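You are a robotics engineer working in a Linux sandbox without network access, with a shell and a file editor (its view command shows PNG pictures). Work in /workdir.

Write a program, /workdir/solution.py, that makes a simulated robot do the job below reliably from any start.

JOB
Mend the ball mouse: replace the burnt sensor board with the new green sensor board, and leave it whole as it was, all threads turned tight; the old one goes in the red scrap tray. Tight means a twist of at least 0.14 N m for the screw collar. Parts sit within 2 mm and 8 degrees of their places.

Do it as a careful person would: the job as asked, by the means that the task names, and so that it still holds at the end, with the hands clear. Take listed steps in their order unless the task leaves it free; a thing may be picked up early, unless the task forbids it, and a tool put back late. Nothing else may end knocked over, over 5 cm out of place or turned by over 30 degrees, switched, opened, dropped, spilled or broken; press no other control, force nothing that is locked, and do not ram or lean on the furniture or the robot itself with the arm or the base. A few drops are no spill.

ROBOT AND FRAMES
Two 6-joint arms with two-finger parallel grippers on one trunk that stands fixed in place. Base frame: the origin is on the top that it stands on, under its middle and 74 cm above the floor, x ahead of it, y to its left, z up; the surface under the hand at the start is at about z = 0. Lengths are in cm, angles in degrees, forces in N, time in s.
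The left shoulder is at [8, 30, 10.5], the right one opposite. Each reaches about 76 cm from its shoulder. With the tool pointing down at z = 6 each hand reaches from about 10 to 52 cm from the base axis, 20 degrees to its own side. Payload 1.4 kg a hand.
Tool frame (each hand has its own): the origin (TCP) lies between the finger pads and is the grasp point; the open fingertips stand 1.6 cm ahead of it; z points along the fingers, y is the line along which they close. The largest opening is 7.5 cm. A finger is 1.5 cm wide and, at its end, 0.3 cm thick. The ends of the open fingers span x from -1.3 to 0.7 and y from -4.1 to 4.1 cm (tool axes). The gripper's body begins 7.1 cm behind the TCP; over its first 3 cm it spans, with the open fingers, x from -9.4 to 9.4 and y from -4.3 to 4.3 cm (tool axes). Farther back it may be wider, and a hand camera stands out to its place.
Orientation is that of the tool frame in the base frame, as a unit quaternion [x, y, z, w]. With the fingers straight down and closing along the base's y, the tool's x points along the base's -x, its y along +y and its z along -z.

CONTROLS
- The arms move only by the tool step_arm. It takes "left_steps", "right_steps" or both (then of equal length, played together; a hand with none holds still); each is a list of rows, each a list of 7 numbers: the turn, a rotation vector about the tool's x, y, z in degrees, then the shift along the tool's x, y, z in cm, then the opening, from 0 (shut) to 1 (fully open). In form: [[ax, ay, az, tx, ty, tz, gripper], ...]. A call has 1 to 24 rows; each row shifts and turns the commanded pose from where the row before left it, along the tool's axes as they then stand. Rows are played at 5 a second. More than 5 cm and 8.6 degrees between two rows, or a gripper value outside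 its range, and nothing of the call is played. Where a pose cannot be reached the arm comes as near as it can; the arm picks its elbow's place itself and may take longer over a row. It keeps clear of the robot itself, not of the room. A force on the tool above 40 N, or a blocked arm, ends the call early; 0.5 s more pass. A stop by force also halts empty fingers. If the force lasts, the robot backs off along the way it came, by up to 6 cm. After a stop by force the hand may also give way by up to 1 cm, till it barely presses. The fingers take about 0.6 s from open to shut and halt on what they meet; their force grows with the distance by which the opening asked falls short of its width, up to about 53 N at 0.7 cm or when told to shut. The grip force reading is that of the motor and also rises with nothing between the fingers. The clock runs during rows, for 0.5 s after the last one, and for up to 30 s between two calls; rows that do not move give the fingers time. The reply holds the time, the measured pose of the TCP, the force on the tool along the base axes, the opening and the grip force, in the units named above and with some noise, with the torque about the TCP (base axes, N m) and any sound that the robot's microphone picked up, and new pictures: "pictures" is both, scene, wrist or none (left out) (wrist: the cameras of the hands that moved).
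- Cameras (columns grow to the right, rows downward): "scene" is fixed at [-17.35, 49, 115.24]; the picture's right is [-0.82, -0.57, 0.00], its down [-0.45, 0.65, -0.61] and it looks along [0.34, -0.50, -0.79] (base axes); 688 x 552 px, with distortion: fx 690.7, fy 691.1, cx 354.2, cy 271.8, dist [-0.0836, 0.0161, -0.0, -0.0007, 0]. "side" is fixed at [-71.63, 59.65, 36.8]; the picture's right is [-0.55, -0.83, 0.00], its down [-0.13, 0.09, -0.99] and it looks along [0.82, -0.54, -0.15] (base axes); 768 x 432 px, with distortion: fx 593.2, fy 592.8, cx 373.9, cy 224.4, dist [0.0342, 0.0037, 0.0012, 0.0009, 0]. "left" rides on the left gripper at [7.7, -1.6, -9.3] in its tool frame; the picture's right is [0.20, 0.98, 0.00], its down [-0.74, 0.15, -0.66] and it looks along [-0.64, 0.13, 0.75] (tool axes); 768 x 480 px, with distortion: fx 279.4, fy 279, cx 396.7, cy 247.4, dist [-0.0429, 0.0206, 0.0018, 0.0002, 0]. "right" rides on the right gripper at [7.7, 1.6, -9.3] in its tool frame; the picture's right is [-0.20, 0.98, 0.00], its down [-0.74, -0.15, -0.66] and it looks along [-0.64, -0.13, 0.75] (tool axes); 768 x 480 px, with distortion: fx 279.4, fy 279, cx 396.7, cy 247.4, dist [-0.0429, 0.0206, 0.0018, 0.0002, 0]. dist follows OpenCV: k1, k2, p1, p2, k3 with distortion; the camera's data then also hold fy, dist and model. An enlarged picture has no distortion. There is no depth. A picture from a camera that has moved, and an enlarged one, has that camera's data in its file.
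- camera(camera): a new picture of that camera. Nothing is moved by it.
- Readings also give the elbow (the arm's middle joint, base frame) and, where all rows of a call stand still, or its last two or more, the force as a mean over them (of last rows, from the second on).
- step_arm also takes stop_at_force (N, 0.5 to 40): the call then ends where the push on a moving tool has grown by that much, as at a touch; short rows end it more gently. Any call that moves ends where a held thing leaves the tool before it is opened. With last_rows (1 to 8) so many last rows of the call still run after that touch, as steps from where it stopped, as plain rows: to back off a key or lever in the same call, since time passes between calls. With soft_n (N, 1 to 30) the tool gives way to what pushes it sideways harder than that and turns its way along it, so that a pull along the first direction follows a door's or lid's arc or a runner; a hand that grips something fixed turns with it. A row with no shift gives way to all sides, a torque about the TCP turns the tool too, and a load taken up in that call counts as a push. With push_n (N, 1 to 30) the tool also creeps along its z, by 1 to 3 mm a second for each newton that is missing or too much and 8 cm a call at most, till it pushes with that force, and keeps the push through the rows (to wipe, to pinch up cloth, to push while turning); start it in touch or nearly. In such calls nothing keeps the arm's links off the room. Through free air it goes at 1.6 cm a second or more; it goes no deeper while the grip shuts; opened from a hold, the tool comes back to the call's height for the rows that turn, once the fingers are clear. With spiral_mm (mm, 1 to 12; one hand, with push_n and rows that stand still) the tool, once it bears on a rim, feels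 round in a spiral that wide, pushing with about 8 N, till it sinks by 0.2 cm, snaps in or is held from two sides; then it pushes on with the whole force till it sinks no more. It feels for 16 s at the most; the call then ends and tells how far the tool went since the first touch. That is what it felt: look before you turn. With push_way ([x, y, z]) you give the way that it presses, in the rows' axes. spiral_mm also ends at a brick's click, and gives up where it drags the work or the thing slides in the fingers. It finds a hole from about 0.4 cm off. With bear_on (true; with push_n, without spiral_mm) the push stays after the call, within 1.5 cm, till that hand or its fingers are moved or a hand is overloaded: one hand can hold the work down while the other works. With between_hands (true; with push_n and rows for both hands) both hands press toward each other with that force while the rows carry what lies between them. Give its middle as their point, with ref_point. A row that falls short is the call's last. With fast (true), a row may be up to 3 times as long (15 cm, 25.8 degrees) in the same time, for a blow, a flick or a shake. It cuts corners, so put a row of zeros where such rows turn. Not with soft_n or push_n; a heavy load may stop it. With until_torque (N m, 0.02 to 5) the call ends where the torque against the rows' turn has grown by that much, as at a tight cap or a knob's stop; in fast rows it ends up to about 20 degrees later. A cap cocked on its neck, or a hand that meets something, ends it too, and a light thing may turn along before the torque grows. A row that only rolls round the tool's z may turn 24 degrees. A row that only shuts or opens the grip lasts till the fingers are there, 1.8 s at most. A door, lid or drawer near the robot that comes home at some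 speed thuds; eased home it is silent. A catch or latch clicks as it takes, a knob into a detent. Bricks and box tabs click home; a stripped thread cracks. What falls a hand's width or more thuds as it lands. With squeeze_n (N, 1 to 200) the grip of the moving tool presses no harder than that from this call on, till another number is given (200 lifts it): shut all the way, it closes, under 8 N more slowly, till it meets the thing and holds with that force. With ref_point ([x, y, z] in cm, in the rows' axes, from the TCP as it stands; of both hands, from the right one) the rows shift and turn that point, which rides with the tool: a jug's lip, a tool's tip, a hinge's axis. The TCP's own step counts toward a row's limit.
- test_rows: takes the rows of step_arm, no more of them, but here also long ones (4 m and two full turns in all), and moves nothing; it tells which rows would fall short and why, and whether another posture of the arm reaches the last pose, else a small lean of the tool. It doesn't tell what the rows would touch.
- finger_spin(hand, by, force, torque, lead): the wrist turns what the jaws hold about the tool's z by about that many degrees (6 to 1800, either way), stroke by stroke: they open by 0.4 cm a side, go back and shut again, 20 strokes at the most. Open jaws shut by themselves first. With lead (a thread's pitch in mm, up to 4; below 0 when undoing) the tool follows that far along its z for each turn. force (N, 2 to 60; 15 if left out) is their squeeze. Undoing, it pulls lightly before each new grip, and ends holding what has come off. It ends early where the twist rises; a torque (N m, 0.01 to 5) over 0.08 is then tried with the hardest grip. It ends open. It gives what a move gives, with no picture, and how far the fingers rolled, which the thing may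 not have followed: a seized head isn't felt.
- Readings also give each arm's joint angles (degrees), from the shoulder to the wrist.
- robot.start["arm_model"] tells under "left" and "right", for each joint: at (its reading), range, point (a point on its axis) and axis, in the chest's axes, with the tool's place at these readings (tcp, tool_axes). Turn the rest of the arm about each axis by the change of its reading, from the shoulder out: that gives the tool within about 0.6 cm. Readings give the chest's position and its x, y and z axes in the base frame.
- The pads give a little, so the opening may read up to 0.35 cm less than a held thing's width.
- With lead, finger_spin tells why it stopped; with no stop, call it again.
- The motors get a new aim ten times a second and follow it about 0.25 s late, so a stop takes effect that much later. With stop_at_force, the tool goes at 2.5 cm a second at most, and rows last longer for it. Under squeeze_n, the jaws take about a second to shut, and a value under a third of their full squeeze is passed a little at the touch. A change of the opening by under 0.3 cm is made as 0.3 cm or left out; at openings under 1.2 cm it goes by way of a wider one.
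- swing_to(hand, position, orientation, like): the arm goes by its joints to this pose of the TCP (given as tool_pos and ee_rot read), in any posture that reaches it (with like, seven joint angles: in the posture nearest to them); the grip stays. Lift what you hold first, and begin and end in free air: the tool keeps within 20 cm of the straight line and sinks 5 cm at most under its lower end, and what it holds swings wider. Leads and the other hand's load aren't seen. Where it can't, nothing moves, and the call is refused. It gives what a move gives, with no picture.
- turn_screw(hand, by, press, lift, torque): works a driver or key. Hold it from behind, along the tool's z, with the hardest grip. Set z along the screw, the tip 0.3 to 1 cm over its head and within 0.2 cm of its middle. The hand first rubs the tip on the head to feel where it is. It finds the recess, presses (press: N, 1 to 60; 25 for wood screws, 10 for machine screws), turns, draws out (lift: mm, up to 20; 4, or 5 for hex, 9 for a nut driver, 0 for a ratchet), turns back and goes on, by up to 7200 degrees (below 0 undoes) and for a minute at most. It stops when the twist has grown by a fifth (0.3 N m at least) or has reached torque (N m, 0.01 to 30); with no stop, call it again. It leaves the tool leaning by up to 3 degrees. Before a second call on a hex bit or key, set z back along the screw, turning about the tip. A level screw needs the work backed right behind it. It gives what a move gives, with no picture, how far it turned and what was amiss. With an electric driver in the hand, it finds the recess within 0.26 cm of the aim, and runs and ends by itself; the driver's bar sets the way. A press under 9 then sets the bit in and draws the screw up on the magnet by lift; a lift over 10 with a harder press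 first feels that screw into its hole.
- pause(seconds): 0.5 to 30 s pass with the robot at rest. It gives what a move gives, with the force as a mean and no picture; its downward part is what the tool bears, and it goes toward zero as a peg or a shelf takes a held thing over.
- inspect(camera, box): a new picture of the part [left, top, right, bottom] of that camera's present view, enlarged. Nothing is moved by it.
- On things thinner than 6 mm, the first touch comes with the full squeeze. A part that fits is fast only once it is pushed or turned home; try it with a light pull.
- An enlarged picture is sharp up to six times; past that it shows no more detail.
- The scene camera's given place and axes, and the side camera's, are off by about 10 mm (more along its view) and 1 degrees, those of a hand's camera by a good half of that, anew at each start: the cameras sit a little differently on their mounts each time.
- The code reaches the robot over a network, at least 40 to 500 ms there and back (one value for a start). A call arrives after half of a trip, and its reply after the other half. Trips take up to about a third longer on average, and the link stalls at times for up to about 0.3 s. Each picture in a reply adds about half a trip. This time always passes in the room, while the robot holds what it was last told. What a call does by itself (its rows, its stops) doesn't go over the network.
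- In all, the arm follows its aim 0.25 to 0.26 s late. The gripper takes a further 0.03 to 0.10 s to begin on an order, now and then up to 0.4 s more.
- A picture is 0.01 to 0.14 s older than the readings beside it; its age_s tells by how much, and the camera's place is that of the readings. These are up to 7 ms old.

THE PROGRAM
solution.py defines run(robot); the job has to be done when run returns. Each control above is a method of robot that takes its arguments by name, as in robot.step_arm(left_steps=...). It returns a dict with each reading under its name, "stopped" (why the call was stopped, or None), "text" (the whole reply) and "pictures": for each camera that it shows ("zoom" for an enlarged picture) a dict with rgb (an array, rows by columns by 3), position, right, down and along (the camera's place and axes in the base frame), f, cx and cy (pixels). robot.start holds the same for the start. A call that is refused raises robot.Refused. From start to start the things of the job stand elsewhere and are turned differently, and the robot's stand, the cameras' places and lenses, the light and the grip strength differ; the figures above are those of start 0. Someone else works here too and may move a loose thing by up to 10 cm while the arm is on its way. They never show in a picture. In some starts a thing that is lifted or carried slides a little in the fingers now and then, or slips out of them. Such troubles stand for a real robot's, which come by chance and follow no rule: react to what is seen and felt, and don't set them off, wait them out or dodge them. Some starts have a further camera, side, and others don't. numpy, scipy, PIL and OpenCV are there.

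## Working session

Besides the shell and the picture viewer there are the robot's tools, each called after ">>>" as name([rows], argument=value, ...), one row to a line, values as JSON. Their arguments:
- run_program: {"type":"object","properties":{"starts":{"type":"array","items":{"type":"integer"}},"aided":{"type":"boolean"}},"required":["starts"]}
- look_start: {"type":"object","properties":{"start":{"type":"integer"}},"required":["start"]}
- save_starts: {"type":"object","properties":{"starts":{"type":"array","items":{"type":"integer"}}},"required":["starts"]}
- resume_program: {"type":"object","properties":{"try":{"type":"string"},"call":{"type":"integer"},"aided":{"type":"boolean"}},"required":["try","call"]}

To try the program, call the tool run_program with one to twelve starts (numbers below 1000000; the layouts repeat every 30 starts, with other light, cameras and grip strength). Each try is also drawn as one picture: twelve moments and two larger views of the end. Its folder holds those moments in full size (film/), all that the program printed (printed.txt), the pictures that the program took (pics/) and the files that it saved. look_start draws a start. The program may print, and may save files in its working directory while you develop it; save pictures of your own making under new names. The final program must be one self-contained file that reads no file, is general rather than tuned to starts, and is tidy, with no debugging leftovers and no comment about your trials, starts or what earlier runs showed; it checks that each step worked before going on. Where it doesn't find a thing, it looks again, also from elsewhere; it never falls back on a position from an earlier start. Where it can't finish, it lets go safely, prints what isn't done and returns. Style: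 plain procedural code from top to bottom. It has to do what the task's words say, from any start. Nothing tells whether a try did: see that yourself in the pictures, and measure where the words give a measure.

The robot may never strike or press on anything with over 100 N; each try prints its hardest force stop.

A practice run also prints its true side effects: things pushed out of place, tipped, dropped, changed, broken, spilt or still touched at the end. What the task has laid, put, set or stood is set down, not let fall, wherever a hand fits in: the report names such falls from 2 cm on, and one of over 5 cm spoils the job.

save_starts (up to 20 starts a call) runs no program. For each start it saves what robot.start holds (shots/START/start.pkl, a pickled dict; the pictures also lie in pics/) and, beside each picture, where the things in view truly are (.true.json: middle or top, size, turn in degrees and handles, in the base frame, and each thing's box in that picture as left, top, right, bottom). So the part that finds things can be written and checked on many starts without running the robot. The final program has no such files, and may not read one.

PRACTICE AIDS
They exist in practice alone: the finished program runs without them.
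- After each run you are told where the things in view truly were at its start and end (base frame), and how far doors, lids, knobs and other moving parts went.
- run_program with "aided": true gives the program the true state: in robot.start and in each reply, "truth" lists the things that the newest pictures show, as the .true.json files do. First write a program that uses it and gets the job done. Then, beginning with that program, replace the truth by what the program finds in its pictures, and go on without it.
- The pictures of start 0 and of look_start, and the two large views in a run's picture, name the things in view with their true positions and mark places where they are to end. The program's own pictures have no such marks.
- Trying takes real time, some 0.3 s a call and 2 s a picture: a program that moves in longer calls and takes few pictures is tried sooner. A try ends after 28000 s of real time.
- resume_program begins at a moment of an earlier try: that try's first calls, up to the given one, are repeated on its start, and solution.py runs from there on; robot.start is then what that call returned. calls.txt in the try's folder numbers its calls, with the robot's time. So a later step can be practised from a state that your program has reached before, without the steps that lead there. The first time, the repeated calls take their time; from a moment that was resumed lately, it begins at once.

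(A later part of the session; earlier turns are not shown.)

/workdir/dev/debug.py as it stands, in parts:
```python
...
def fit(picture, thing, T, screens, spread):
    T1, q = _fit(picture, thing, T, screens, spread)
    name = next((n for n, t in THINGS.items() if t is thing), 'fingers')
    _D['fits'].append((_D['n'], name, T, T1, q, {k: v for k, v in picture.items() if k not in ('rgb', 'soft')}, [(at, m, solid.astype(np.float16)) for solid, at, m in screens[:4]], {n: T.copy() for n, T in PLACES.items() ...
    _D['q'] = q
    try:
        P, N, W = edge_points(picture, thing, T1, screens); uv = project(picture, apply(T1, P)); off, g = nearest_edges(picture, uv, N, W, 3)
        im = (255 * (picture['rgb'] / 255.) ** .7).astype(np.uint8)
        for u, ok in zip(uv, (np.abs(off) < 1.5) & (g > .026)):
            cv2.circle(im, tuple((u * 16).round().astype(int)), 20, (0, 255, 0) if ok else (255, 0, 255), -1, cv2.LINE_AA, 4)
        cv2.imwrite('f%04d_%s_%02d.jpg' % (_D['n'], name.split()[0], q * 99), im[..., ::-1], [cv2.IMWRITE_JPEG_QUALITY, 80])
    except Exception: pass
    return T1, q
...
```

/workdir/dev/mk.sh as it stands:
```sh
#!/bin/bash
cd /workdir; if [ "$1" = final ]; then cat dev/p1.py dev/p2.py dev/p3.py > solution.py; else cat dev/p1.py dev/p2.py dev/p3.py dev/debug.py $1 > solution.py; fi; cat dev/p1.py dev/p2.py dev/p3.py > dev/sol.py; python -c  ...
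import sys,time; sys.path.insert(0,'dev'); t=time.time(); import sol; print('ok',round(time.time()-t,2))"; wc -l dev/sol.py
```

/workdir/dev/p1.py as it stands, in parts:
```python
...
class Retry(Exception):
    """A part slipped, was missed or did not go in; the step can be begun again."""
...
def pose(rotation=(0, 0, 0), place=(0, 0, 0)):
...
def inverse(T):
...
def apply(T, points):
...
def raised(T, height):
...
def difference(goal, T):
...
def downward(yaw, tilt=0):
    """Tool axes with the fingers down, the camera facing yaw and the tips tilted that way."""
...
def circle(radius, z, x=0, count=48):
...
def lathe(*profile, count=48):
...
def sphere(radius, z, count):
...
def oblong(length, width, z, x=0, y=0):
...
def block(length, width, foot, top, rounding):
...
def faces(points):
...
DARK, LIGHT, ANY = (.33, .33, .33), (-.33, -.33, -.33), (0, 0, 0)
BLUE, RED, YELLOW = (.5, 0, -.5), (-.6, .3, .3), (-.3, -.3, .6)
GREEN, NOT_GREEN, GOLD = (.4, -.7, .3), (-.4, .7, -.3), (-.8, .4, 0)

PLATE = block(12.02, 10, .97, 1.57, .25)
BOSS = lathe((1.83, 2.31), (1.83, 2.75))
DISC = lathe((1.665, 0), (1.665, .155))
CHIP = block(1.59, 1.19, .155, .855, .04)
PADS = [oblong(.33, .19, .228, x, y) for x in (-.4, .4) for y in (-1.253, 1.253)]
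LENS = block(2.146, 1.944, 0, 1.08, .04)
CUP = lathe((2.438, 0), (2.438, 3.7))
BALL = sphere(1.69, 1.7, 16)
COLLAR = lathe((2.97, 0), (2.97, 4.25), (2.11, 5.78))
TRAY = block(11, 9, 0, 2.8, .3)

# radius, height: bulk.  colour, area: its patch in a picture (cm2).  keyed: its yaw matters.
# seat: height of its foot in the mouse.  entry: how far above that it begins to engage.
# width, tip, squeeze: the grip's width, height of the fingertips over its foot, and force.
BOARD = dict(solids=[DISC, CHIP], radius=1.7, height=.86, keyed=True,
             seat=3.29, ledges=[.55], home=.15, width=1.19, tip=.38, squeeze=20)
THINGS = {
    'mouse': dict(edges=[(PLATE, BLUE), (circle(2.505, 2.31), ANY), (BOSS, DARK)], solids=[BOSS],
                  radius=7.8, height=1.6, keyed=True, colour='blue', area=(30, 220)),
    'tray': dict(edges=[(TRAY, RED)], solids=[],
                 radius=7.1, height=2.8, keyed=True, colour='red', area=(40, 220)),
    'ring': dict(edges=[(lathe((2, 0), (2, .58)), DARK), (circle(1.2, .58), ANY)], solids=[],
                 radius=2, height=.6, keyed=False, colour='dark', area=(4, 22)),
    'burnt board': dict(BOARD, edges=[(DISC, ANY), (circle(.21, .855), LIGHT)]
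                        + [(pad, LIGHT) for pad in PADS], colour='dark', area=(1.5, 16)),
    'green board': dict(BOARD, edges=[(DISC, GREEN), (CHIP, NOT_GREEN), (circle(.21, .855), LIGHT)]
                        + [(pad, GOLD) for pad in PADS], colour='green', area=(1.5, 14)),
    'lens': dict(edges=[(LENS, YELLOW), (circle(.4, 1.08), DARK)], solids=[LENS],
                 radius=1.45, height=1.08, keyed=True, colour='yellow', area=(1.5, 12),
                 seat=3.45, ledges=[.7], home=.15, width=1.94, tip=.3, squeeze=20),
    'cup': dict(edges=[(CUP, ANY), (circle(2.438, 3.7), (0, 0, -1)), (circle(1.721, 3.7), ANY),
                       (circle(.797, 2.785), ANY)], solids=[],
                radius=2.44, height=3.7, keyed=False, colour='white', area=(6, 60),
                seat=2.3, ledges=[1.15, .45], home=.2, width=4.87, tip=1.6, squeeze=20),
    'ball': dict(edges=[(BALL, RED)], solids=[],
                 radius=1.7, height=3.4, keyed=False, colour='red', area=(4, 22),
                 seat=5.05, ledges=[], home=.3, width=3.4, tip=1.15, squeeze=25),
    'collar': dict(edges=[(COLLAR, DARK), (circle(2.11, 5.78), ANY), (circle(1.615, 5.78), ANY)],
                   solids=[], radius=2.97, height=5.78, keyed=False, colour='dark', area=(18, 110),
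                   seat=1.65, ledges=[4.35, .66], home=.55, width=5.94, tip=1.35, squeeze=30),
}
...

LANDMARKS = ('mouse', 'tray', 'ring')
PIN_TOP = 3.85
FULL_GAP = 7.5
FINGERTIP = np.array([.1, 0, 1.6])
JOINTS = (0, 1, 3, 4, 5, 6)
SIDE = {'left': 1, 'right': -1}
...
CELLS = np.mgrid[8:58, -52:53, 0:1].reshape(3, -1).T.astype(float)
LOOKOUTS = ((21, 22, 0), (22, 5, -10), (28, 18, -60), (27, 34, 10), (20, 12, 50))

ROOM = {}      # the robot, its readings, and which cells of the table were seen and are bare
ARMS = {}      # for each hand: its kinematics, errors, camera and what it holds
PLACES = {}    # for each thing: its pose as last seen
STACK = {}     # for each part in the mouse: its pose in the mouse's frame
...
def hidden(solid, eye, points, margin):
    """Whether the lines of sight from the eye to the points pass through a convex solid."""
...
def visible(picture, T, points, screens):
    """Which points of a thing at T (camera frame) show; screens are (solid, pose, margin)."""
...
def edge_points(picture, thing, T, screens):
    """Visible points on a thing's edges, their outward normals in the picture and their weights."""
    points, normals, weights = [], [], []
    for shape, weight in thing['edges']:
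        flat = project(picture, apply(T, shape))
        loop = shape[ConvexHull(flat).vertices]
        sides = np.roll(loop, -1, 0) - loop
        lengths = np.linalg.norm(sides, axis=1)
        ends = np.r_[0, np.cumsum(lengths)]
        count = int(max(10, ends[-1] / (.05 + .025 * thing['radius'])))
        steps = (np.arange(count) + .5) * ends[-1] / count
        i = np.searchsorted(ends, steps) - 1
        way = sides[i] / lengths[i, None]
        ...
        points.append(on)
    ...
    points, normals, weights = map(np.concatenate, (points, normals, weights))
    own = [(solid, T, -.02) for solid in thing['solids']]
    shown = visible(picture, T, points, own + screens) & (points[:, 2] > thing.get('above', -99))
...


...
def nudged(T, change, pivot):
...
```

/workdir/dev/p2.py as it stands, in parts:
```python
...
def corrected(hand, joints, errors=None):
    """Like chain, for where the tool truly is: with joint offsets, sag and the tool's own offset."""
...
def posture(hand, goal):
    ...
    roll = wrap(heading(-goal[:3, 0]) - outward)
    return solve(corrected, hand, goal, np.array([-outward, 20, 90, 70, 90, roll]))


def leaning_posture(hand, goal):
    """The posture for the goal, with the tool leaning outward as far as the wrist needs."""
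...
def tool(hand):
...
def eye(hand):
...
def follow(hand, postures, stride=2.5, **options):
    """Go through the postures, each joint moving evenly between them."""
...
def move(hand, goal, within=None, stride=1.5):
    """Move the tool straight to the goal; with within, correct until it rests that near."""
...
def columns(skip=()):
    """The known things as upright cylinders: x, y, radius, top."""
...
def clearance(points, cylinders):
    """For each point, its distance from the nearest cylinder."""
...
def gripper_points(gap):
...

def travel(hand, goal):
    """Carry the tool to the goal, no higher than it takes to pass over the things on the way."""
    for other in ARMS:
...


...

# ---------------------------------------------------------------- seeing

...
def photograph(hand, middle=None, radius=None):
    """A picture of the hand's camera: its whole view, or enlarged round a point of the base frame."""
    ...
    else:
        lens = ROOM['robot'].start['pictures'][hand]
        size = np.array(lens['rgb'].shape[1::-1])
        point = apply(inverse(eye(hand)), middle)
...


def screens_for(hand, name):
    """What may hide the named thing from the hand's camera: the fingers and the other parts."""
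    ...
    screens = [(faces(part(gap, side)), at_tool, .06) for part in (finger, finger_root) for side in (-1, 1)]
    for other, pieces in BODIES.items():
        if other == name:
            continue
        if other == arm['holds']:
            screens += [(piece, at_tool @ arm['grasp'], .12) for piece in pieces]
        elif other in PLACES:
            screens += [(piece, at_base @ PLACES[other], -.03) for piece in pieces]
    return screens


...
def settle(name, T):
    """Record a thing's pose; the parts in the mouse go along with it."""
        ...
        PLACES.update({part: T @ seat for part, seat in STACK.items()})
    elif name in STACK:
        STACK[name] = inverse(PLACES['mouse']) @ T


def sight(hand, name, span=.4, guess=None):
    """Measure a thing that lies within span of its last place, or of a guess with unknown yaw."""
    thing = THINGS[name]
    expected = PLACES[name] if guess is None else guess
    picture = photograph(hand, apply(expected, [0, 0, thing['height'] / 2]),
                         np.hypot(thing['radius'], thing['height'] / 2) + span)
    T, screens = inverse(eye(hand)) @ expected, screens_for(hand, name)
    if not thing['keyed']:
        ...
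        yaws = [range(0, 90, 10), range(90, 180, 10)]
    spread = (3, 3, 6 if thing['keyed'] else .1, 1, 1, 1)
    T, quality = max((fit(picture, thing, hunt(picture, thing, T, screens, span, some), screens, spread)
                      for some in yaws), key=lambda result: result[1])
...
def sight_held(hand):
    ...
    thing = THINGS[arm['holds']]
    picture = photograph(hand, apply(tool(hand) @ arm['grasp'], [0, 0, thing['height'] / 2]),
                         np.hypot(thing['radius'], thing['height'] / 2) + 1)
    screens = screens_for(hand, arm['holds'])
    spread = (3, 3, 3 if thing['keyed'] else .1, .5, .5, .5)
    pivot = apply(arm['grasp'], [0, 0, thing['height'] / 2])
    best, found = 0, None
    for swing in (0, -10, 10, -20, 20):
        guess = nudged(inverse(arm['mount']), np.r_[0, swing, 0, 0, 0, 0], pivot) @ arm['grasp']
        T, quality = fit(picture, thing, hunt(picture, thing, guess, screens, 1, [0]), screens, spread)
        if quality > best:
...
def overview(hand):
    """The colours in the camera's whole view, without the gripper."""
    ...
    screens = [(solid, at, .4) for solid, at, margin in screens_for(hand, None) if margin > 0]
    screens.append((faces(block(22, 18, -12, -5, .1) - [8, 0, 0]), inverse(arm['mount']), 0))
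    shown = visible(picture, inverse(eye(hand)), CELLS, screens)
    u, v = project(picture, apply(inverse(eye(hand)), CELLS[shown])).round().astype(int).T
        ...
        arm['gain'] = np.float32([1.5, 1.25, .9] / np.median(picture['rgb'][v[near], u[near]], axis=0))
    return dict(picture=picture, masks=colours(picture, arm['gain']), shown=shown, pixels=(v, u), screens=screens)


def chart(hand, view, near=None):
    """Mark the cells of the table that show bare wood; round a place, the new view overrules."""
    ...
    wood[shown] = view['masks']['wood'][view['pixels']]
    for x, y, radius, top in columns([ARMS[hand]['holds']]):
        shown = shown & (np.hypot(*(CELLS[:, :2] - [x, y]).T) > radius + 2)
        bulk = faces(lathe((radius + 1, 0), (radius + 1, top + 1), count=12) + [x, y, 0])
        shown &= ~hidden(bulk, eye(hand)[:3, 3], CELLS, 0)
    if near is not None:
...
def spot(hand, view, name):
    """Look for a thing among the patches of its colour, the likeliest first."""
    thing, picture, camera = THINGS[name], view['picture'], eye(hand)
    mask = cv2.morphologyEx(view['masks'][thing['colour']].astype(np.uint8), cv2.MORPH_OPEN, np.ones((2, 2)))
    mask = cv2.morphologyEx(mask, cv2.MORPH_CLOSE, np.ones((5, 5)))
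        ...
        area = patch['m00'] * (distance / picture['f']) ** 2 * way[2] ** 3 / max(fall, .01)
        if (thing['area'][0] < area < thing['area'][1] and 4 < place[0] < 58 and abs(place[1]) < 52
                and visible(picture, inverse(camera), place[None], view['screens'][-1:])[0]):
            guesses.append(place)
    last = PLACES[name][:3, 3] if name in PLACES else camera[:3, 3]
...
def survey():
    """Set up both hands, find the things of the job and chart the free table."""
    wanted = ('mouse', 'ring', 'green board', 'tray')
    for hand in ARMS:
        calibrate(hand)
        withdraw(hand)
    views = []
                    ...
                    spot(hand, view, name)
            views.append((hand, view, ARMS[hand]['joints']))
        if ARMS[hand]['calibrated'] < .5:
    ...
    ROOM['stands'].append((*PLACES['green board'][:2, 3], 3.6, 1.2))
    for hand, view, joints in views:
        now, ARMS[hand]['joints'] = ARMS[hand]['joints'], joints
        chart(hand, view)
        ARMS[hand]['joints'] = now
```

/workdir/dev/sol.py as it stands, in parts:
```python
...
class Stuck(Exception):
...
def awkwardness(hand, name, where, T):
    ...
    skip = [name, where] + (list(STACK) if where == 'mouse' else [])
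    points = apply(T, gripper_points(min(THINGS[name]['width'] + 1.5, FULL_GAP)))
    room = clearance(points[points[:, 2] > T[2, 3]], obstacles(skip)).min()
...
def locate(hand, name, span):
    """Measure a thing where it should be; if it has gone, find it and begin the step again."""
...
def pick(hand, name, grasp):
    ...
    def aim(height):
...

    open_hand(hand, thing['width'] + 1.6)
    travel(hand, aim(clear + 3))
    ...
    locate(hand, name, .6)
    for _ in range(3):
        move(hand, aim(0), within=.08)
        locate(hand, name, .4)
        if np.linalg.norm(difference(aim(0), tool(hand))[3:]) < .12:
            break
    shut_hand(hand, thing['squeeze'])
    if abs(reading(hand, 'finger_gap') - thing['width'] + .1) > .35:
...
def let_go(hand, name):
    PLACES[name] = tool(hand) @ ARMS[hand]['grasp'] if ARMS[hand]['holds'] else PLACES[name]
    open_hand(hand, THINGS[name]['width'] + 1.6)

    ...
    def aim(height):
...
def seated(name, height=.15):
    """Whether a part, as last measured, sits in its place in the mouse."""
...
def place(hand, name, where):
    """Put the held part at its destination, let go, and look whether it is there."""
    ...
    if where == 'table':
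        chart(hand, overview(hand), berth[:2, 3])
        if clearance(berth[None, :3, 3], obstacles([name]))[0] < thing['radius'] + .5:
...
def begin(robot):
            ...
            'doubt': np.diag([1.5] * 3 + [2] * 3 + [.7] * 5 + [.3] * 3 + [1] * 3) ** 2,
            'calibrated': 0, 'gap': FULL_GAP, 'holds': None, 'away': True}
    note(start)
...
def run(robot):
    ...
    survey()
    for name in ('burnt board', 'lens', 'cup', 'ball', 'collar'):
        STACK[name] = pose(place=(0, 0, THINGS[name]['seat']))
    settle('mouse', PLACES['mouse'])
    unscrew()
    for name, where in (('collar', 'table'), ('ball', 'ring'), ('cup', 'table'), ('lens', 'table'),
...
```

```bash
cd /workdir && python - <<'E'
def sub(s,a,b,n=1):
    assert s.count(a)>=1, a
    assert n!=1 or s.count(a)==1, (a,s.count(a))
    return s.replace(a,b)
s=open('dev/p1.py').read()
a=s.index('PLATE = block'); b=s.index('LANDMARKS =')
s=s[:a]+'''PLATE = block(12.02, 10, .97, 1.57, .25)
BOSS = lathe((1.83, 2.31), (1.83, 2.75))
DISC = lathe((1.66, 0), (1.66, .16))
CHIP = block(1.6, 1.2, .16, .87, .04)
PADS = [oblong(.32, .175, .25, x, y) for x in (-.4, .4) for y in (-1.258, 1.258)]
LENS = block(2.1, 1.9, 0, 1.065, .04)
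CUP = lathe((2.416, 0), (2.416, 3.715))
BALL = sphere(1.65, 1.7, 16)
COLLAR = lathe((2.975, 0), (2.975, 4.37), (2.105, 5.9))
TRAY = block(11, 9, 0, 2.8, .3)

# radius, height: bulk.  colour, area: its patch in a picture (cm2).  keyed: its yaw matters.
# turns: how freely a fit may turn it about x, y and z.  margin: what a picture shows round it.
# seat: height of its foot in the mouse; home: how far above that it counts as seated.
# ledges: heights over the seat at which it has to pass an edge.
# width, tip, squeeze: the grip's width, the height of the fingertips over its foot, and the force.
KEYED, ROUND = dict(keyed=True, turns=(3, 3, 6), margin=0), dict(keyed=False, turns=(3, 3, .1), margin=0)
BOARD = dict(KEYED, solids=[DISC, CHIP], radius=1.7, height=.87,
             seat=3.29, ledges=[.55], home=.15, width=1.2, tip=.47, squeeze=20)
THINGS = {
    'mouse': dict(KEYED, edges=[(PLATE, BLUE), (circle(2.505, 2.31), ANY), (BOSS, DARK)], solids=[BOSS],
                  radius=7.8, height=1.6, colour='blue', area=(30, 220)),
    'tray': dict(KEYED, edges=[(TRAY, RED)], solids=[],
                 radius=7.1, height=2.8, colour='red', area=(40, 220)),
    'ring': dict(ROUND, edges=[(lathe((2, 0), (2, .58)), DARK), (circle(1.2, .58), ANY)], solids=[],
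                 radius=2, height=.6, colour='dark', area=(4, 22)),
    'burnt board': dict(BOARD, edges=[(DISC, ANY), (circle(.205, .87), LIGHT)]
                        + [(pad, LIGHT) for pad in PADS], colour='dark', area=(1.5, 16)),
    'green board': dict(BOARD, edges=[(DISC, GREEN), (CHIP, NOT_GREEN), (circle(.205, .87), LIGHT)]
                        + [(pad, GOLD) for pad in PADS], colour='green', area=(1.5, 14)),
    'lens': dict(KEYED, edges=[(LENS, YELLOW), (circle(.397, 1.07), DARK)], solids=[LENS],
                 radius=1.42, height=1.07, colour='yellow', area=(1.5, 12),
                 seat=3.45, ledges=[.71], home=.15, width=1.9, tip=.4, squeeze=20),
    'cup': dict(ROUND, edges=[(CUP, ANY), (circle(2.416, 3.715), (0, 0, -1)), (circle(1.71, 3.715), ANY),
                              (circle(.796, 2.81), ANY)], solids=[],
                radius=2.42, height=3.7, colour='white', area=(6, 60),
                seat=2.3, ledges=[1.15, .45], home=.2, width=4.84, tip=1.6, squeeze=20),
    'ball': dict(ROUND, edges=[(BALL, RED)], solids=[], turns=(.01, .01, .01), margin=9,
                 radius=1.7, height=3.4, colour='red', area=(4, 22),
                 seat=5.05, ledges=[], home=.5, width=3.4, tip=1.25, squeeze=25),
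    'collar': dict(ROUND, edges=[(COLLAR, DARK), (circle(2.105, 5.9), ANY), (circle(1.617, 5.9), ANY)],
                   solids=[], radius=2.98, height=5.9, colour='dark', area=(18, 110),
                   seat=1.65, ledges=[4.35, .66], home=.6, width=5.95, tip=1.35, squeeze=30),
}
for thing in THINGS.values():
    thing['solids'] = [(faces(piece), np.eye(4)) for piece in thing['solids']]

# The parts' bodies, each of which may hide those before it.
BODIES = {'burnt board': [DISC, CHIP], 'green board': [DISC, CHIP], 'lens': [LENS],
          'cup': [CUP], 'collar': [COLLAR], 'ball': [sphere(1.7, 1.7, 6)]}
BODIES = {name: [faces(piece) for piece in pieces] for name, pieces in BODIES.items()}

'''+s[b:]
s=sub(s,"own = [(solid, T, -.02) for solid in thing['solids']]","own = [(solid, T @ at, -.02) for solid, at in thing['solids']]")
s=sub(s,"LOOKOUTS = ((21, 22, 0), (22, 5, -10),","LOOKOUTS = ((20, 22, 0), (20, 5, -10),")
open('dev/p1.py','w').write(s)

s=open('dev/p2.py').read()
s=sub(s,"np.array([-outward, 20, 90, 70, 90, roll]))","np.array([-outward * SIDE[hand], 20, 90, 70, 90, roll * SIDE[hand]]))")
a=s.index('def travel'); b=s.index('# ---------------------------------------------------------------- seeing')
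s=s[:a]+'''def swing(hand, goal):
    """Carry the tool to the goal, no higher than it takes to pass over the things on the way."""
    arm, start = ARMS[hand], tool(hand)
    points = gripper_points(arm['gap'])
    lowest = min(start[2, 3], goal[2, 3])
    if arm['holds']:
        points = np.vstack([points, apply(arm['grasp'], circle(THINGS[arm['holds']]['radius'], 0, count=8))])
    elif np.linalg.norm((goal - start)[:2, 3]) > 4:
        lowest = max(lowest, 9)
    things = columns([arm['holds']]) + [0, 0, 1.5, 0]
    for height in np.arange(lowest, max(lowest, 16) + 1):
        ends = [raised(T, max(0, height - T[2, 3])) for T in (start, goal)]
        first, last = (leaning_posture(hand, T) for T in ends)
        swept = [apply(corrected(hand, joints)[0], points) for joints in np.linspace(first, last, 14)]
        if clearance(np.vstack(swept), things).min() > 1.3:
            break
    if ends[0][2, 3] > start[2, 3] + .2:
        move(hand, ends[0])
    if follow(hand, [last]):
        raise Retry('the %s hand met something' % hand)


def withdraw(hand):
    """Take the hand back to its own side, clear of the work."""
    swing(hand, pose(downward(0), (25, 33 * SIDE[hand], 16)))
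    ARMS[hand]['away'] = True


def travel(hand, goal):
    """Bring the hand over the goal, once the other one is out of its way."""
    for other in ARMS:
        if other != hand and not ARMS[other]['away']:
            withdraw(other)
    ARMS[hand]['away'] = False
    swing(hand, goal)


'''+s[b:]
s=sub(s,"        lens = ROOM['robot'].start['pictures'][hand]\n","        lens = arm['lens']\n")
s=sub(s,'''    for other, pieces in BODIES.items():
        if other == name:
            continue
        if other == arm['holds']:
            screens += [(piece, at_tool @ arm['grasp'], .12) for piece in pieces]
        elif other in PLACES:
            screens += [(piece, at_base @ PLACES[other], -.03) for piece in pieces]
    return screens
''','''    order = list(BODIES)
    for other in order[order.index(name) + 1 if name in order else 0:]:
        if other in PLACES and other != arm['holds'] and not (name == 'mouse' and other in STACK):
            screens += [(piece, at_base @ PLACES[other], -.03) for piece in BODIES[other]]
    if arm['holds'] not in (None, name):
        screens += [(piece, at_tool @ arm['grasp'], .12) for piece in BODIES[arm['holds']]]
    return screens
''')
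s=sub(s,'''    thing = THINGS[name]
    expected = PLACES[name] if guess is None else guess
    picture = photograph(hand, apply(expected, [0, 0, thing['height'] / 2]),
                         np.hypot(thing['radius'], thing['height'] / 2) + span)
''','''    thing = dict(THINGS[name])
    if name == 'mouse':
        thing['solids'] = thing['solids'] + [(piece, seat) for part, seat in STACK.items() for piece in BODIES[part]]
    expected = PLACES[name] if guess is None else guess
    picture = close_up(hand, thing, expected, span)
''')
s=sub(s,"    spread = (3, 3, 6 if thing['keyed'] else .1, 1, 1, 1)\n","    spread = (*thing['turns'], 1, 1, 1)\n")
s=sub(s,'''    picture = photograph(hand, apply(tool(hand) @ arm['grasp'], [0, 0, thing['height'] / 2]),
                         np.hypot(thing['radius'], thing['height'] / 2) + 1)
''','''    picture = close_up(hand, thing, tool(hand) @ arm['grasp'], 1)
''')
s=sub(s,"    spread = (3, 3, 3 if thing['keyed'] else .1, .5, .5, .5)\n","    spread = (*thing['turns'], .5, .5, .5)\n")
s=sub(s,'''    for swing in (0, -10, 10, -20, 20):
        guess = nudged(inverse(arm['mount']), np.r_[0, swing, 0, 0, 0, 0], pivot) @ arm['grasp']
''','''    for pitch in thing['turns'][1] * np.array([0, -3, 3, -6, 6]):
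        guess = nudged(inverse(arm['mount']), np.r_[0, pitch, 0, 0, 0, 0], pivot) @ arm['grasp']
''')
s=sub(s,'''def screens_for(''','''def close_up(hand, thing, T, span):
    half = thing['height'] / 2
    return photograph(hand, apply(T, [0, 0, half]), np.hypot(thing['radius'], half) + thing['margin'] + span)


def screens_for(''')
s=sub(s,'''    screens.append((faces(block(22, 18, -12, -5, .1) - [8, 0, 0]), inverse(arm['mount']), 0))
''','')
s=sub(s,", pixels=(v, u), screens=screens)",", pixels=(v, u), eye=eye(hand))")
s=sub(s,'''        if (thing['area'][0] < area < thing['area'][1] and 4 < place[0] < 58 and abs(place[1]) < 52
                and visible(picture, inverse(camera), place[None], view['screens'][-1:])[0]):
''','''        if thing['area'][0] < area < thing['area'][1] and 4 < place[0] < 58 and abs(place[1]) < 52:
''')
s=sub(s,'''def chart(hand, view, near=None):''','''def chart(view, near=None):''')
s=sub(s,"in columns([ARMS[hand]['holds']]):\n        shown","in columns([arm['holds'] for arm in ARMS.values()]):\n        shown")
s=sub(s,"hidden(bulk, eye(hand)[:3, 3], CELLS, 0)","hidden(bulk, view['eye'][:3, 3], CELLS, 0)")
s=sub(s,"view['picture'], eye(hand)\n","view['picture'], view['eye']\n")
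s=sub(s,"views.append((hand, view, ARMS[hand]['joints']))","views.append(view)")
s=sub(s,'''    for hand, view, joints in views:
        now, ARMS[hand]['joints'] = ARMS[hand]['joints'], joints
        chart(hand, view)
        ARMS[hand]['joints'] = now''','''    for view in views:
        chart(view)''')
s=sub(s,'''    wanted = ('mouse', 'ring', 'green board', 'tray')
''','''    wanted = ('mouse', 'ring', 'green board', 'tray')
    for name in ('burnt board', 'lens', 'cup', 'ball', 'collar'):
        STACK[name] = pose(place=(0, 0, THINGS[name]['seat']))
''')
open('dev/p2.py','w').write(s)

s=open('dev/p3.py').read()
s=sub(s,"chart(hand, overview(hand), berth[:2, 3])","chart(overview(hand), berth[:2, 3])")
s=sub(s,'''    for name in ('burnt board', 'lens', 'cup', 'ball', 'collar'):
        STACK[name] = pose(place=(0, 0, THINGS[name]['seat']))
    settle('mouse', PLACES['mouse'])
''','')
s=sub(s,"'calibrated': 0,","'lens': start['pictures'][hand], 'calibrated': 0,")
s=sub(s,"    if name in STACK:\n        sight(hand, name)\n","    if name in STACK and name != 'ball':\n        sight(hand, name)\n")
s=sub(s,"thing['width'] + 1.6","thing['width'] + PLAY")
s=sub(s,"THINGS[name]['width'] + 1.6","THINGS[name]['width'] + PLAY")
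s=sub(s,"THINGS[name]['width'] + 1.5","THINGS[name]['width'] + PLAY")
s=sub(s,'''    for _ in range(3):
        move(hand, aim(0), within=.08)
        locate(hand, name, .4)
        if np.linalg.norm(difference(aim(0), tool(hand))[3:]) < .12:
            break
''','''    for _ in range(4):
        move(hand, aim(0), within=.08)
        locate(hand, name, .4)
        if (np.abs(difference(aim(0), tool(hand))[3:]) < np.multiply(thing['height'] ** .5, [.13, .1, .08])).all():
            break
''')
open('dev/p3.py','w').write(s)
s=open('dev/p1.py').read()
s=sub(s,"FULL_GAP = 7.5\n","FULL_GAP = 7.5\nPLAY = 1.2\n")
open('dev/p1.py','w').write(s)
s=open('dev/debug.py').read()
s=sub(s,"if t is thing)","if t['edges'] is thing['edges'])")
open('dev/debug.py','w').write(s)
E
dev/mk.sh
```

```text
ok 0.4
1197 dev/sol.py
```

>>> run_program(starts=[23])

```text
start 23: the program ran to its end; ended at 634 s after 640 calls; force stops 0; side effects: none; picture: runs/015_start23/film.png
truly, at the start (base frame, cm): green sensor board middle [38.8, 16.3, 1.6], turned -51.0 degrees; red ball middle [25.8, 1.0, 6.7], turned -90.0 degrees; screw collar middle [25.8, 1.0, 4.6], turned -90.0 degrees; red scrap tray top [27.1, -26.9, 0.4], turned -91.0 degrees; scrap tray middle [27.1, -26.9, 1.4], turned -91.0 degrees; sensor rest middle [38.8, 16.3, 0.6], turned -51.0 degrees; ball ring middle [23.8, 20.0, 0.3], turned -90.0 degrees; leaflet middle [55.9, -9.7, 13.3], turned -86.0 degrees; thumb nut middle [35.8, 58.5, 0.6], turned -90.0 degrees; mouse base middle [25.8, 1.0, 1.9], turned -90.0 degrees
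truly, at the end (base frame, cm): green sensor board middle [25.8, 0.9, 3.7], turned -90.0 degrees; yellow lens middle [25.8, 0.8, 4.0], turned -90.0 degrees; bearing cup middle [25.7, 0.9, 4.2], turned -90.0 degrees; red ball middle [25.7, 0.9, 6.7], turned -119.0 degrees; screw collar middle [25.8, 0.9, 4.6], turned 136.0 degrees; burnt sensor board middle [27.3, -26.7, 0.8], turned 179.0 degrees; red scrap tray top [27.1, -26.9, 0.4], turned -91.0 degrees; scrap tray middle [27.1, -26.9, 1.4], turned -91.0 degrees; ball ring middle [23.7, 20.0, 0.3], turned -90.0 degrees; sensor rest middle [38.8, 16.3, 0.6], turned -51.0 degrees; mouse base middle [25.8, 0.9, 1.9], turned -90.0 degrees; black ball seat middle [21.3, -69.0, 1.1], turned -94.0 degrees; screw vial middle [11.8, -69.0, 2.0], turned -84.0 degrees; leaflet middle [55.9, -9.7, 13.3], turned -86.0 degrees
.0, 0.0], [0.0, 0.0, 1.0]]
collar 0.19296702234323382 90.78731143036434
None -189.9008157762895 [0.28 0.33 0.05] [ 2.1 -3.   3. ] finger_gap: 2.44
right_gripper_force: 0.0
right_joint angles: [-8.4, -7.0, 0.0, 104.1, 85.5, 91.3, -6.3]
right_elbow: [4.79, -29.8, 36.69]
left joints allow a turn about the tool's z of: [20.0, -220.0]
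chest position: [-0.0, -0.0, 10.5]
chest axes: [[1.0, 0.0, 0.0], [0.0, 1.0, 0.0], [0.0, 0.0, 1.0]]
collar 0.0920956508921762 90.76645133629897
stopped in row 21 (left hand): the torque grew by the amount asked; the commanded pose is now the measured one -138.13122020699683 [ 0.13  0.29 -0.11] [0.  0.7 0.3] elbow: [4.79, -29.8, 36.69]
left joints allow a turn about the tool's z of: [80.0, -160.0]
chest position: [-0.0, -0.0, 10.5]
chest axes: [[1.0, 0.0, 0.0], [0.0, 1.0, 0.0], [0.0, 0.0, 1.0]]
stopped in row 21 (left hand): the torque grew by the amount asked; the commanded pose is now the measured one
collar 0.017803815864061656 90.77088006774909
stopped in row 3 (left hand): the torque grew by the amount asked; the commanded pose is now the measured one -6.468698479121301 [ 0.12  0.1  -0.07] [-2.6  2.2  0.1] _elbow: [4.79, -29.8, 36.69]
left joints allow a turn about the tool's z of: [210.0, -30.0]
chest position: [-0.0, -0.0, 10.5]
chest axes: [[1.0, 0.0, 0.0], [0.0, 1.0, 0.0], [0.0, 0.0, 1.0]]
stopped in row 3 (left hand): the torque grew by the amount asked; the commanded pose is now the measured one
collar 0.018031279617564788 90.6981679145833
stopped in row 2 (left hand): the torque grew by the amount asked; the commanded pose is now the measured one -2.02373484096546 [-0.08  0.01 -0.14] [ 0.9 -0.2  1. ] _elbow: [4.79, -29.8, 36.69]
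left joints allow a turn about the tool's z of: [210.0, -30.0]
chest position: [-0.0, -0.0, 10.5]
chest axes: [[1.0, 0.0, 0.0], [0.0, 1.0, 0.0], [0.0, 0.0, 1.0]]
stopped in row 2 (left hand): the torque grew by the amount asked; the commanded pose is now the measured one
collar 0.015165914219420928 90.72091484699354
stopped in row 2 (left hand): the torque grew by the amount asked; the commanded pose is now the measured one -1.9466777012547567 [-0.07 -0.09 -0.1 ] [ 0.7 -1.7  0.6] _elbow: [4.79, -29.8, 36.69]
left joints allow a turn about the tool's z of: [210.0, -30.0]
chest position: [-0.0, -0.0, 10.5]
chest axes: [[1.0, 0.0, 0.0], [0.0, 1.0, 0.0], [0.0, 0.0, 1.0]]
stopped in row 2 (left hand): the torque grew by the amount asked; the commanded pose is now the measured one
real time 760 cpu 25
```

View /workdir/runs/015_start23/film.png

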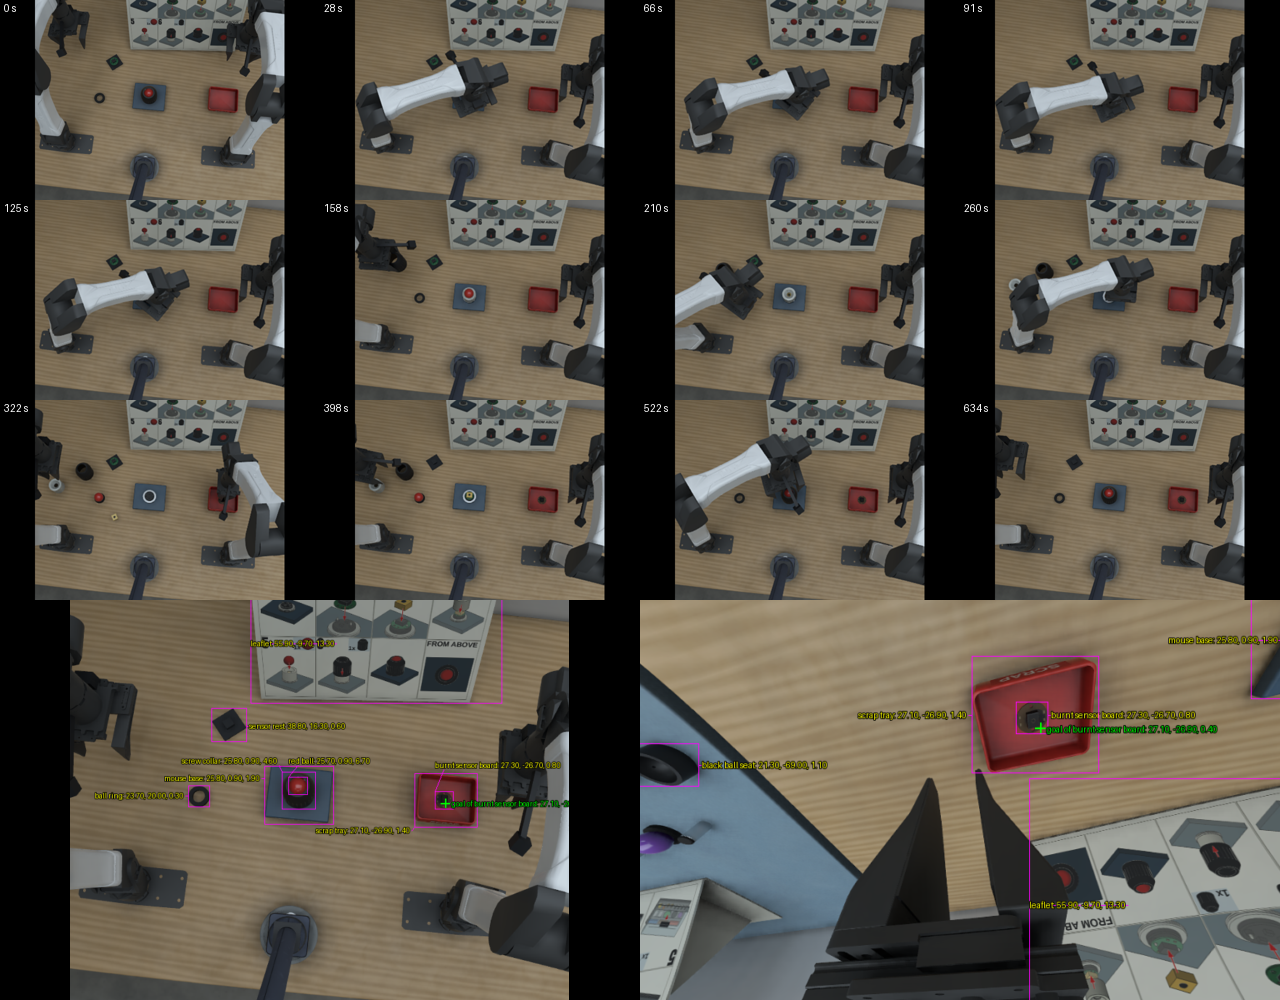

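```bash
cd /workdir && R=runs/015_start23; cut -c1-260 $R/printed.txt | grep -v "^right_\|^chest\|^left j" | head -40; awk '/DONE burnt/{f=1} f' $R/dbg.txt | grep -v "sight .* mouse\|TEXT" | cut -c1-150 | head -150
```

```text
collar -0.004646059898636201
collar 0.10232127895496346
collar 0.22046171081258792
collar 0.3304301513785688
collar 0.42682940205432995
collar 0.3995227662919416
collar: put on the table
ball: put on the ring
cup: put on the table
lens: put on the table
burnt board: put in the tray
green board: put in the mouse
lens: put in the mouse
cup: put in the mouse
ball: put in the mouse
collar: put in the mouse
collar 0.4051658068794426 90.8239410029865
None -189.8015445755193 [0.12 0.23 0.01] [ 1.9 -2.6  2.3] finger_gap: 2.44
collar 0.31521169074797717 90.84562796858984
None -189.91642970597596 [-0.03  0.01  0.02] [ 0.  -1.7  3.1] finger_gap: 2.44
collar 0.19296702234323382 90.78731143036434
None -189.9008157762895 [0.28 0.33 0.05] [ 2.1 -3.   3. ] finger_gap: 2.44
collar 0.0920956508921762 90.76645133629897
stopped in row 21 (left hand): the torque grew by the amount asked; the commanded pose is now the measured one -138.13122020699683 [ 0.13  0.29 -0.11] [0.  0.7 0.3] elbow: [4.79, -29.8, 36.69]
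stopped in row 21 (left hand): the torque grew by the amount asked; the commanded pose is now the measured one
collar 0.017803815864061656 90.77088006774909
stopped in row 3 (left hand): the torque grew by the amount asked; the commanded pose is now the measured one -6.468698479121301 [ 0.12  0.1  -0.07] [-2.6  2.2  0.1] _elbow: [4.79, -29.8, 36.69]
stopped in row 3 (left hand): the torque grew by the amount asked; the commanded pose is now the measured one
collar 0.018031279617564788 90.6981679145833
stopped in row 2 (left hand): the torque grew by the amount asked; the commanded pose is now the measured one -2.02373484096546 [-0.08  0.01 -0.14] [ 0.9 -0.2  1. ] _elbow: [4.79, -29.8, 36.69]
stopped in row 2 (left hand): the torque grew by the amount asked; the commanded pose is now the measured one
collar 0.015165914219420928 90.72091484699354
stopped in row 2 (left hand): the torque grew by the amount asked; the commanded pose is now the measured one -1.9466777012547567 [-0.07 -0.09 -0.1 ] [ 0.7 -1.7  0.6] _elbow: [4.79, -29.8, 36.69]
stopped in row 2 (left hand): the torque grew by the amount asked; the commanded pose is now the measured one
real time 760 cpu 25
[317 324s] DONE burnt board tray
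[317 324s] GRASP green board mouse left tilt 0 yaw -50
[321 331s] travel left [39.01 16.17  9.2 ] goal [39.22 16.09  5.99]
[322 331s] sight left green board 2.5 True q 0.87 [37.77 16.72  0.86] yaw 129.5 lean 0.4
[325 333s] sight left green board 0.6 True q 0.86 [37.66 16.68  0.98] yaw 129.6 lean 0.5
[328 335s] sight left green board 0.4 True q 0.83 [37.7  16.69  0.95] yaw 129.3 lean 0.4
[334 340s] sight left green board 0.4 True q 0.86 [37.65 16.66  0.99] yaw 129.0 lean 0.4
[335 341s] shut 1.09 22.0 F [ 1.6 -1.2  0.4]
[336 341s] held green board True q 0.92 [0.12 0.01 2.3 ] up [0.22 0.57] gap 1.09
[338 342s] held green board True q 0.94 [0.13 0.01 2.3 ] up [-0.2   0.65] gap 1.09
[340 346s] travel left [26.16  1.44  8.09] goal [26.2   1.47  8.15]
[344 347s] held green board True q 0.92 [0.12 0.01 2.32] up [-0.01  0.58] gap 1.09
[347 349s] held green board True q 0.92 [0.12 0.01 2.32] up [-0.03  0.58] gap 1.09
[348 349s]   offset [-0.01  0.06  1.24] F [-1.4  1.8 -1. ]
[349 351s]   offset [-0.1 -0.1  0.9] F [0.  1.  0.8]
[350 351s]   offset [-0.09  0.01  0.95] F [0.  1.  0.8]
[351 352s]   offset [0.01 0.01 0.71] F [-1.2  1.6 -0.1]
[352 352s]   offset [-0.    0.12  0.75] F [-1.2  1.6 -0.1]
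[354 353s]   offset [-0.02  0.11  0.72] F [-0.9  0.7  0.3]
[356 354s]   offset [0.01 0.02 0.56] F [-0.2 -1.7  0. ]
[357 355s]   offset [-0.1  -0.08  0.42] F [-0.6  0.4  0.6]
[358 355s]   offset [-0.05 -0.02  0.45] F [-0.6  0.4  0.6]
[359 356s]   offset [ 0.01 -0.12  0.14] F [-0.8 -0.5  1. ]
[360 356s]   offset [ 0.01 -0.06  0.17] F [-0.8 -0.5  1. ]
[361 357s]   offset [-0.03 -0.1  -0.02] F [-0.5  1.7  0.9]
[362 357s]   offset [ 0.04 -0.06 -0.  ] F [-0.5  1.7  0.9]
[363 357s] held green board True q 0.93 [0.12 0.01 2.31] up [0.09 0.54] gap 1.09
[363 357s]   offset [ 0.05 -0.06  0.01] F [-0.5  1.7  0.9]
[365 359s] let go green board [25.02  1.09  3.31] yaw 90.9 lean 0.2
[368 360s] DONE green board mouse
[368 360s] GRASP lens mouse left tilt 0 yaw -150
[371 365s] travel left [16.02 12.98  9.17] goal [15.96 13.03  5.8 ]
[372 365s] sight left lens 2.5 True q 0.99 [16.09 13.07  0.03] yaw 30.5 lean 0.6
[374 367s] sight left lens 0.6 True q 0.97 [16.07 13.13  0.12] yaw 30.3 lean 0.2
[378 369s] sight left lens 0.4 True q 0.91 [16.02 13.09  0.1 ] yaw 30.6 lean 1.4
[379 371s] shut 1.87 17.3 F [ 0.2  1.4 -0.8]
[380 371s] held lens True q 0.97 [0.13 0.   2.04] up [-0.65  0.99] gap 1.87
[382 372s] held lens True q 0.95 [0.09 0.02 2.09] up [-0.22  0.27] gap 1.87
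[383 375s] travel left [24.99  0.9   8.36] goal [24.87  1.01  8.29]
[387 376s] held lens True q 0.98 [0.16 0.   2.01] up [-1.07  0.57] gap 1.87
[390 378s] held lens True q 0.99 [0.15 0.   2.02] up [-1.06  0.72] gap 1.87
[391 378s]   offset [ 0.08 -0.03  1.31] F [ 1.  -1.   0.3]
[392 380s]   offset [ 0.05 -0.01  0.95] F [ 1.4 -0.8 -0.6]
[393 380s]   offset [0.16 0.02 0.98] F [ 1.4 -0.8 -0.6]
[395 381s]   offset [ 0.07 -0.03  1.05] F [-0.8  2.   0.3]
[396 382s]   offset [-0.16 -0.1   1.02] F [-0.8  2.7 -0.3]
[397 382s]   offset [-0.08 -0.05  1.05] F [-0.8  2.7 -0.3]
[398 383s]   offset [-0.12 -0.03  0.97] F [0.2 1.1 0. ]
[399 383s]   offset [-0.09  0.02  0.95] F [0.2 1.1 0. ]
[401 384s]   offset [-0.05  0.05  0.86] F [ 0.7 -0.5 -0.2]
[402 385s]   offset [ 0.03 -0.07  0.25] F [ 0.5  2.3 -0.2]
[403 385s]   offset [0.11 0.03 0.28] F [ 0.5  2.3 -0.2]
[404 386s]   offset [ 0.01 -0.09  0.14] F [-0.5  2.7 -0.1]
[405 386s]   offset [ 0.05 -0.01  0.18] F [-0.5  2.7 -0.1]
[406 387s]   offset [-0.1  -0.09  0.04] F [ 2.2 -3.2  1.1]
[407 387s]   offset [-0.06 -0.03  0.01] F [ 2.2 -3.2  1.1]
[408 387s] held lens True q 0.99 [0.14 0.   2.04] up [-1.06  0.81] gap 1.87
[408 387s]   offset [-0.06 -0.06 -0.02] F [ 2.2 -3.2  1.1]
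[410 389s] let go lens [25.03  1.02  3.44] yaw 90.8 lean 0.1
[413 390s] DONE lens mouse
[413 390s] GRASP cup mouse left tilt 0 yaw 120
[417 400s] travel left [25.07 37.08  8.86] goal [25.03 37.08  8.11]
[418 400s] sight left cup 2.5 True q 0.92 [24.99 37.17 -0.2 ] yaw -0.1 lean 1.2
[420 401s] sight left cup 0.6 True q 0.96 [25.01 37.12 -0.21] yaw -0.1 lean 1.2
[423 404s] sight left cup 0.4 True q 0.95 [25.06 37.03 -0.21] yaw -0.1 lean 1.2
[424 406s] shut 4.73 20.0 F [ 0.4 -0.4  0.1]
[425 406s] held cup True q 0.94 [0.27 0.02 3.02] up [-0.32  0.02] gap 4.73
[427 407s] held cup True q 0.92 [0.27 0.02 3.02] up [-0.36  0.04] gap 4.73
[430 417s] travel left [24.68  1.24 10.73] goal [24.72  1.03  9.62]
[436 420s] held cup True q 0.83 [0.27 0.02 3.02] up [-0.44  0.06] gap 4.73
[442 425s] held cup True q 0.83 [0.27 0.02 3.02] up [-0.4   0.05] gap 4.73
[443 425s]   offset [ 0.11 -0.04  1.72] F [ 0.3 -0.5 -0.5]
[444 426s]   offset [-0.07 -0.08  1.45] F [-2.1  4.5 -0.4]
[445 426s]   offset [ 0.1  -0.06  1.47] F [-2.1  4.5 -0.4]
[447 427s]   offset [-0.02  0.03  1.38] F [0.4 0.3 0.4]
[448 428s]   offset [ 0.01 -0.01  0.86] F [-1.2  0.5 -0.6]
[449 428s]   offset [0.02 0.14 0.88] F [-1.2  0.5 -0.6]
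[450 429s]   offset [-0.32 -0.11  0.7 ] F [-0.3 -0.3  0. ]
[451 429s]   offset [-0.19 -0.04  0.7 ] F [-0.3 -0.3  0. ]
[453 430s]   offset [-0.03  0.05  0.48] F [ 0.9 -0.3 -1.7]
[454 431s]   offset [-0.15 -0.09  0.3 ] F [-0.7 -0.9  1.6]
[455 431s]   offset [-0.08  0.02  0.35] F [-0.7 -0.9  1.6]
[456 432s]   offset [-0.06 -0.13  0.03] F [ 1.6 -4.4  0.3]
[457 432s]   offset [ 0.04 -0.05  0.01] F [ 1.6 -4.4  0.3]
[458 432s] held cup True q 0.76 [0.29 0.01 3.01] up [-0.56  0.14] gap 4.73
[458 432s]   offset [ 0.06 -0.06  0.02] F [ 1.6 -4.4  0.3]
[460 435s] let go cup [25.06  1.09  2.32] yaw 90.4 lean 0.3
[463 436s] DONE cup mouse
[463 436s] GRASP ball mouse left tilt 0 yaw -120
[466 441s] travel left [22.64 20.39  9.23] goal [22.73 20.3   8.32]
[467 441s] sight left ball 2.5 True q 0.91 [22.82 20.53  0.4 ] yaw -89.8 lean 1.1
[470 444s] sight left ball 0.6 True q 0.93 [22.82 20.49  0.28] yaw -89.8 lean 1.1
[473 446s] sight left ball 0.4 True q 0.87 [22.76 20.36  0.14] yaw -89.8 lean 1.1
[478 449s] sight left ball 0.4 True q 0.86 [22.74 20.3   0.16] yaw -89.8 lean 1.1
[479 451s] shut 3.25 23.6 F [0.6 0.3 0.1]
[480 451s] held ball True q 0.78 [ 0.14 -0.02  2.74] up [-0. -0.] gap 3.25
[482 452s] held ball True q 0.73 [ 0.17 -0.03  2.7 ] up [ 0.03 -0.  ] gap 3.25
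[484 459s] travel left [25.06  1.32 10.91] goal [25.06  1.24 10.72]
[488 460s] held ball True q 0.71 [-0.04  0.    2.87] up [ 0.03 -0.  ] gap 3.25
[495 467s] touched [24.85  1.04  5.08] yaw 60.7 lean 0.2 F [0.2 0.9 0.7]
[496 468s] let go ball [24.85  1.04  5.08] yaw 60.7 lean 0.2
[499 469s] DONE ball mouse
[499 469s] GRASP collar mouse left tilt 0 yaw 90
[502 474s] travel left [32.1  27.41 12.35] goal [32.05 27.43 10.24]
[503 474s] sight left collar 2.5 True q 0.96 [31.96 27.45 -0.1 ] yaw -30.2 lean 0.9
[506 477s] sight left collar 0.6 True q 0.95 [31.94 27.35 -0.11] yaw -30.2 lean 0.9
[513 483s] sight left collar 0.4 True q 0.87 [31.96 27.24 -0.17] yaw -30.2 lean 0.9
[514 485s] shut 5.72 29.3 F [0.1 1.5 0.7]
[515 485s] held collar True q 0.89 [0.36 0.02 2.95] up [-0.33 -0.05] gap 5.72
[517 486s] held collar True q 0.89 [0.36 0.02 2.95] up [-0.32 -0.04] gap 5.72
[520 495s] travel left [24.54  0.97 13.51] goal [24.66  0.9  13.39]
[524 496s] held collar True q 0.87 [0.35 0.02 2.96] up [-0.32 -0.05] gap 5.72
[527 499s] held collar True q 0.89 [0.35 0.02 2.96] up [-0.31 -0.02] gap 5.72
[528 499s]   offset [0.15 0.03 4.81] F [ 0.9 -1.   0.6]
[529 500s]   offset [-0.08 -0.14  4.73] F [ 0.4 -0.3 -0.1]
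[530 500s]   offset [ 0.06 -0.11  4.73] F [ 0.4 -0.3 -0.1]
[531 502s]   offset [-0.11 -0.07  4.4 ] F [ 1.7 -1.3  0.6]
[532 502s]   offset [ 0.03 -0.06  4.36] F [ 1.7 -1.3  0.6]
[533 503s]   offset [-0.02 -0.09  4.13] F [-0.1 -0.4 -0.3]
[534 503s]   offset [ 0.07 -0.04  4.11] F [-0.1 -0.4 -0.3]
[535 504s]   offset [-0.1  -0.09  3.37] F [0.3 0.3 0.4]
[536 504s]   offset [-0.01  0.01  3.4 ] F [0.3 0.3 0.4]
[537 505s]   offset [-0.08 -0.02  2.56] F [-0.7  0.5 -0.1]
[538 505s]   offset [0.02 0.04 2.58] F [-0.7  0.5 -0.1]
[539 506s]   offset [-0.18  0.02  1.82] F [-0.8 -0.2  0.4]
[540 506s]   offset [-0.07  0.03  1.84] F [-0.8 -0.2  0.4]
[541 507s]   offset [-0.15 -0.03  1.02] F [ 2.7 -4.9  1.1]
[542 507s]   offset [-0.04  0.11  0.97] F [ 2.7 -4.9  1.1]
[544 508s]   offset [ 0.02 -0.03  0.78] F [-0.1 -1.3 -0.2]
[545 509s]   offset [-0.13 -0.06  0.5 ] F [ 0.1 -0.9  0.9]
[546 509s]   offset [ 0.04 -0.02  0.51] F [ 0.1 -0.9  0.9]
[547 510s]   offset [-0.08 -0.08  0.4 ] F [ 0.2 -0.8  3.9]
[548 510s]   offset [-0.01 -0.01  0.41] F [ 0.2 -0.8  3.9]
[549 511s]   offset [-0.07 -0.06  0.39] F [ 1.3 -2.   4.4]
[550 511s]   offset [-0.02 -0.01  0.4 ] F [ 1.3 -2.   4.4]
[551 511s] held collar True q 0.81 [ 0.37 -0.    2.95] up [-0.49  0.25] gap 5.72
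[551 511s]   offset [ 0.01 -0.02  0.41] F [ 1.3 -2.   4.4]
[553 513s] let go collar [25.09  1.04  2.1 ] yaw 90.6 lean 0.1
[556 515s] DONE collar mouse
[560 524s] travel left [24.91  1.11 12.46] goal [25.06  1.16 12.32]
[571 531s] shut 5.77 29.7 F [ 0.9 -1.8  0.7]
[582 552s] shut 5.8 27.3 F [-1.5 -0.3  0.7]
[593 571s] shut 5.77 27.6 F [-0.6 -0.5  0.6]
[605 591s] shut 5.8 30.2 F [-3.1  2.7  1. ]
[606 591s] STOPPED stopped in row 21 (left hand): the torque grew by the amount asked; the commanded pose is now the measured one
[615 609s] shut 5.8 26.9 F [-1.2  0.1  0.5]
[616 609s] STOPPED stopped in row 3 (left hand): the torque grew by the amount asked; the commanded pose is now the measured one
[625 617s] shut 5.75 27.9 F [ 1.5 -1.9  0.1]
[626 617s] STOPPED stopped in row 2 (left hand): the torque grew by the amount asked; the commanded pose is now the measured one
[634 623s] shut 5.75 27.7 F [ 1.4 -1.   1.3]
```

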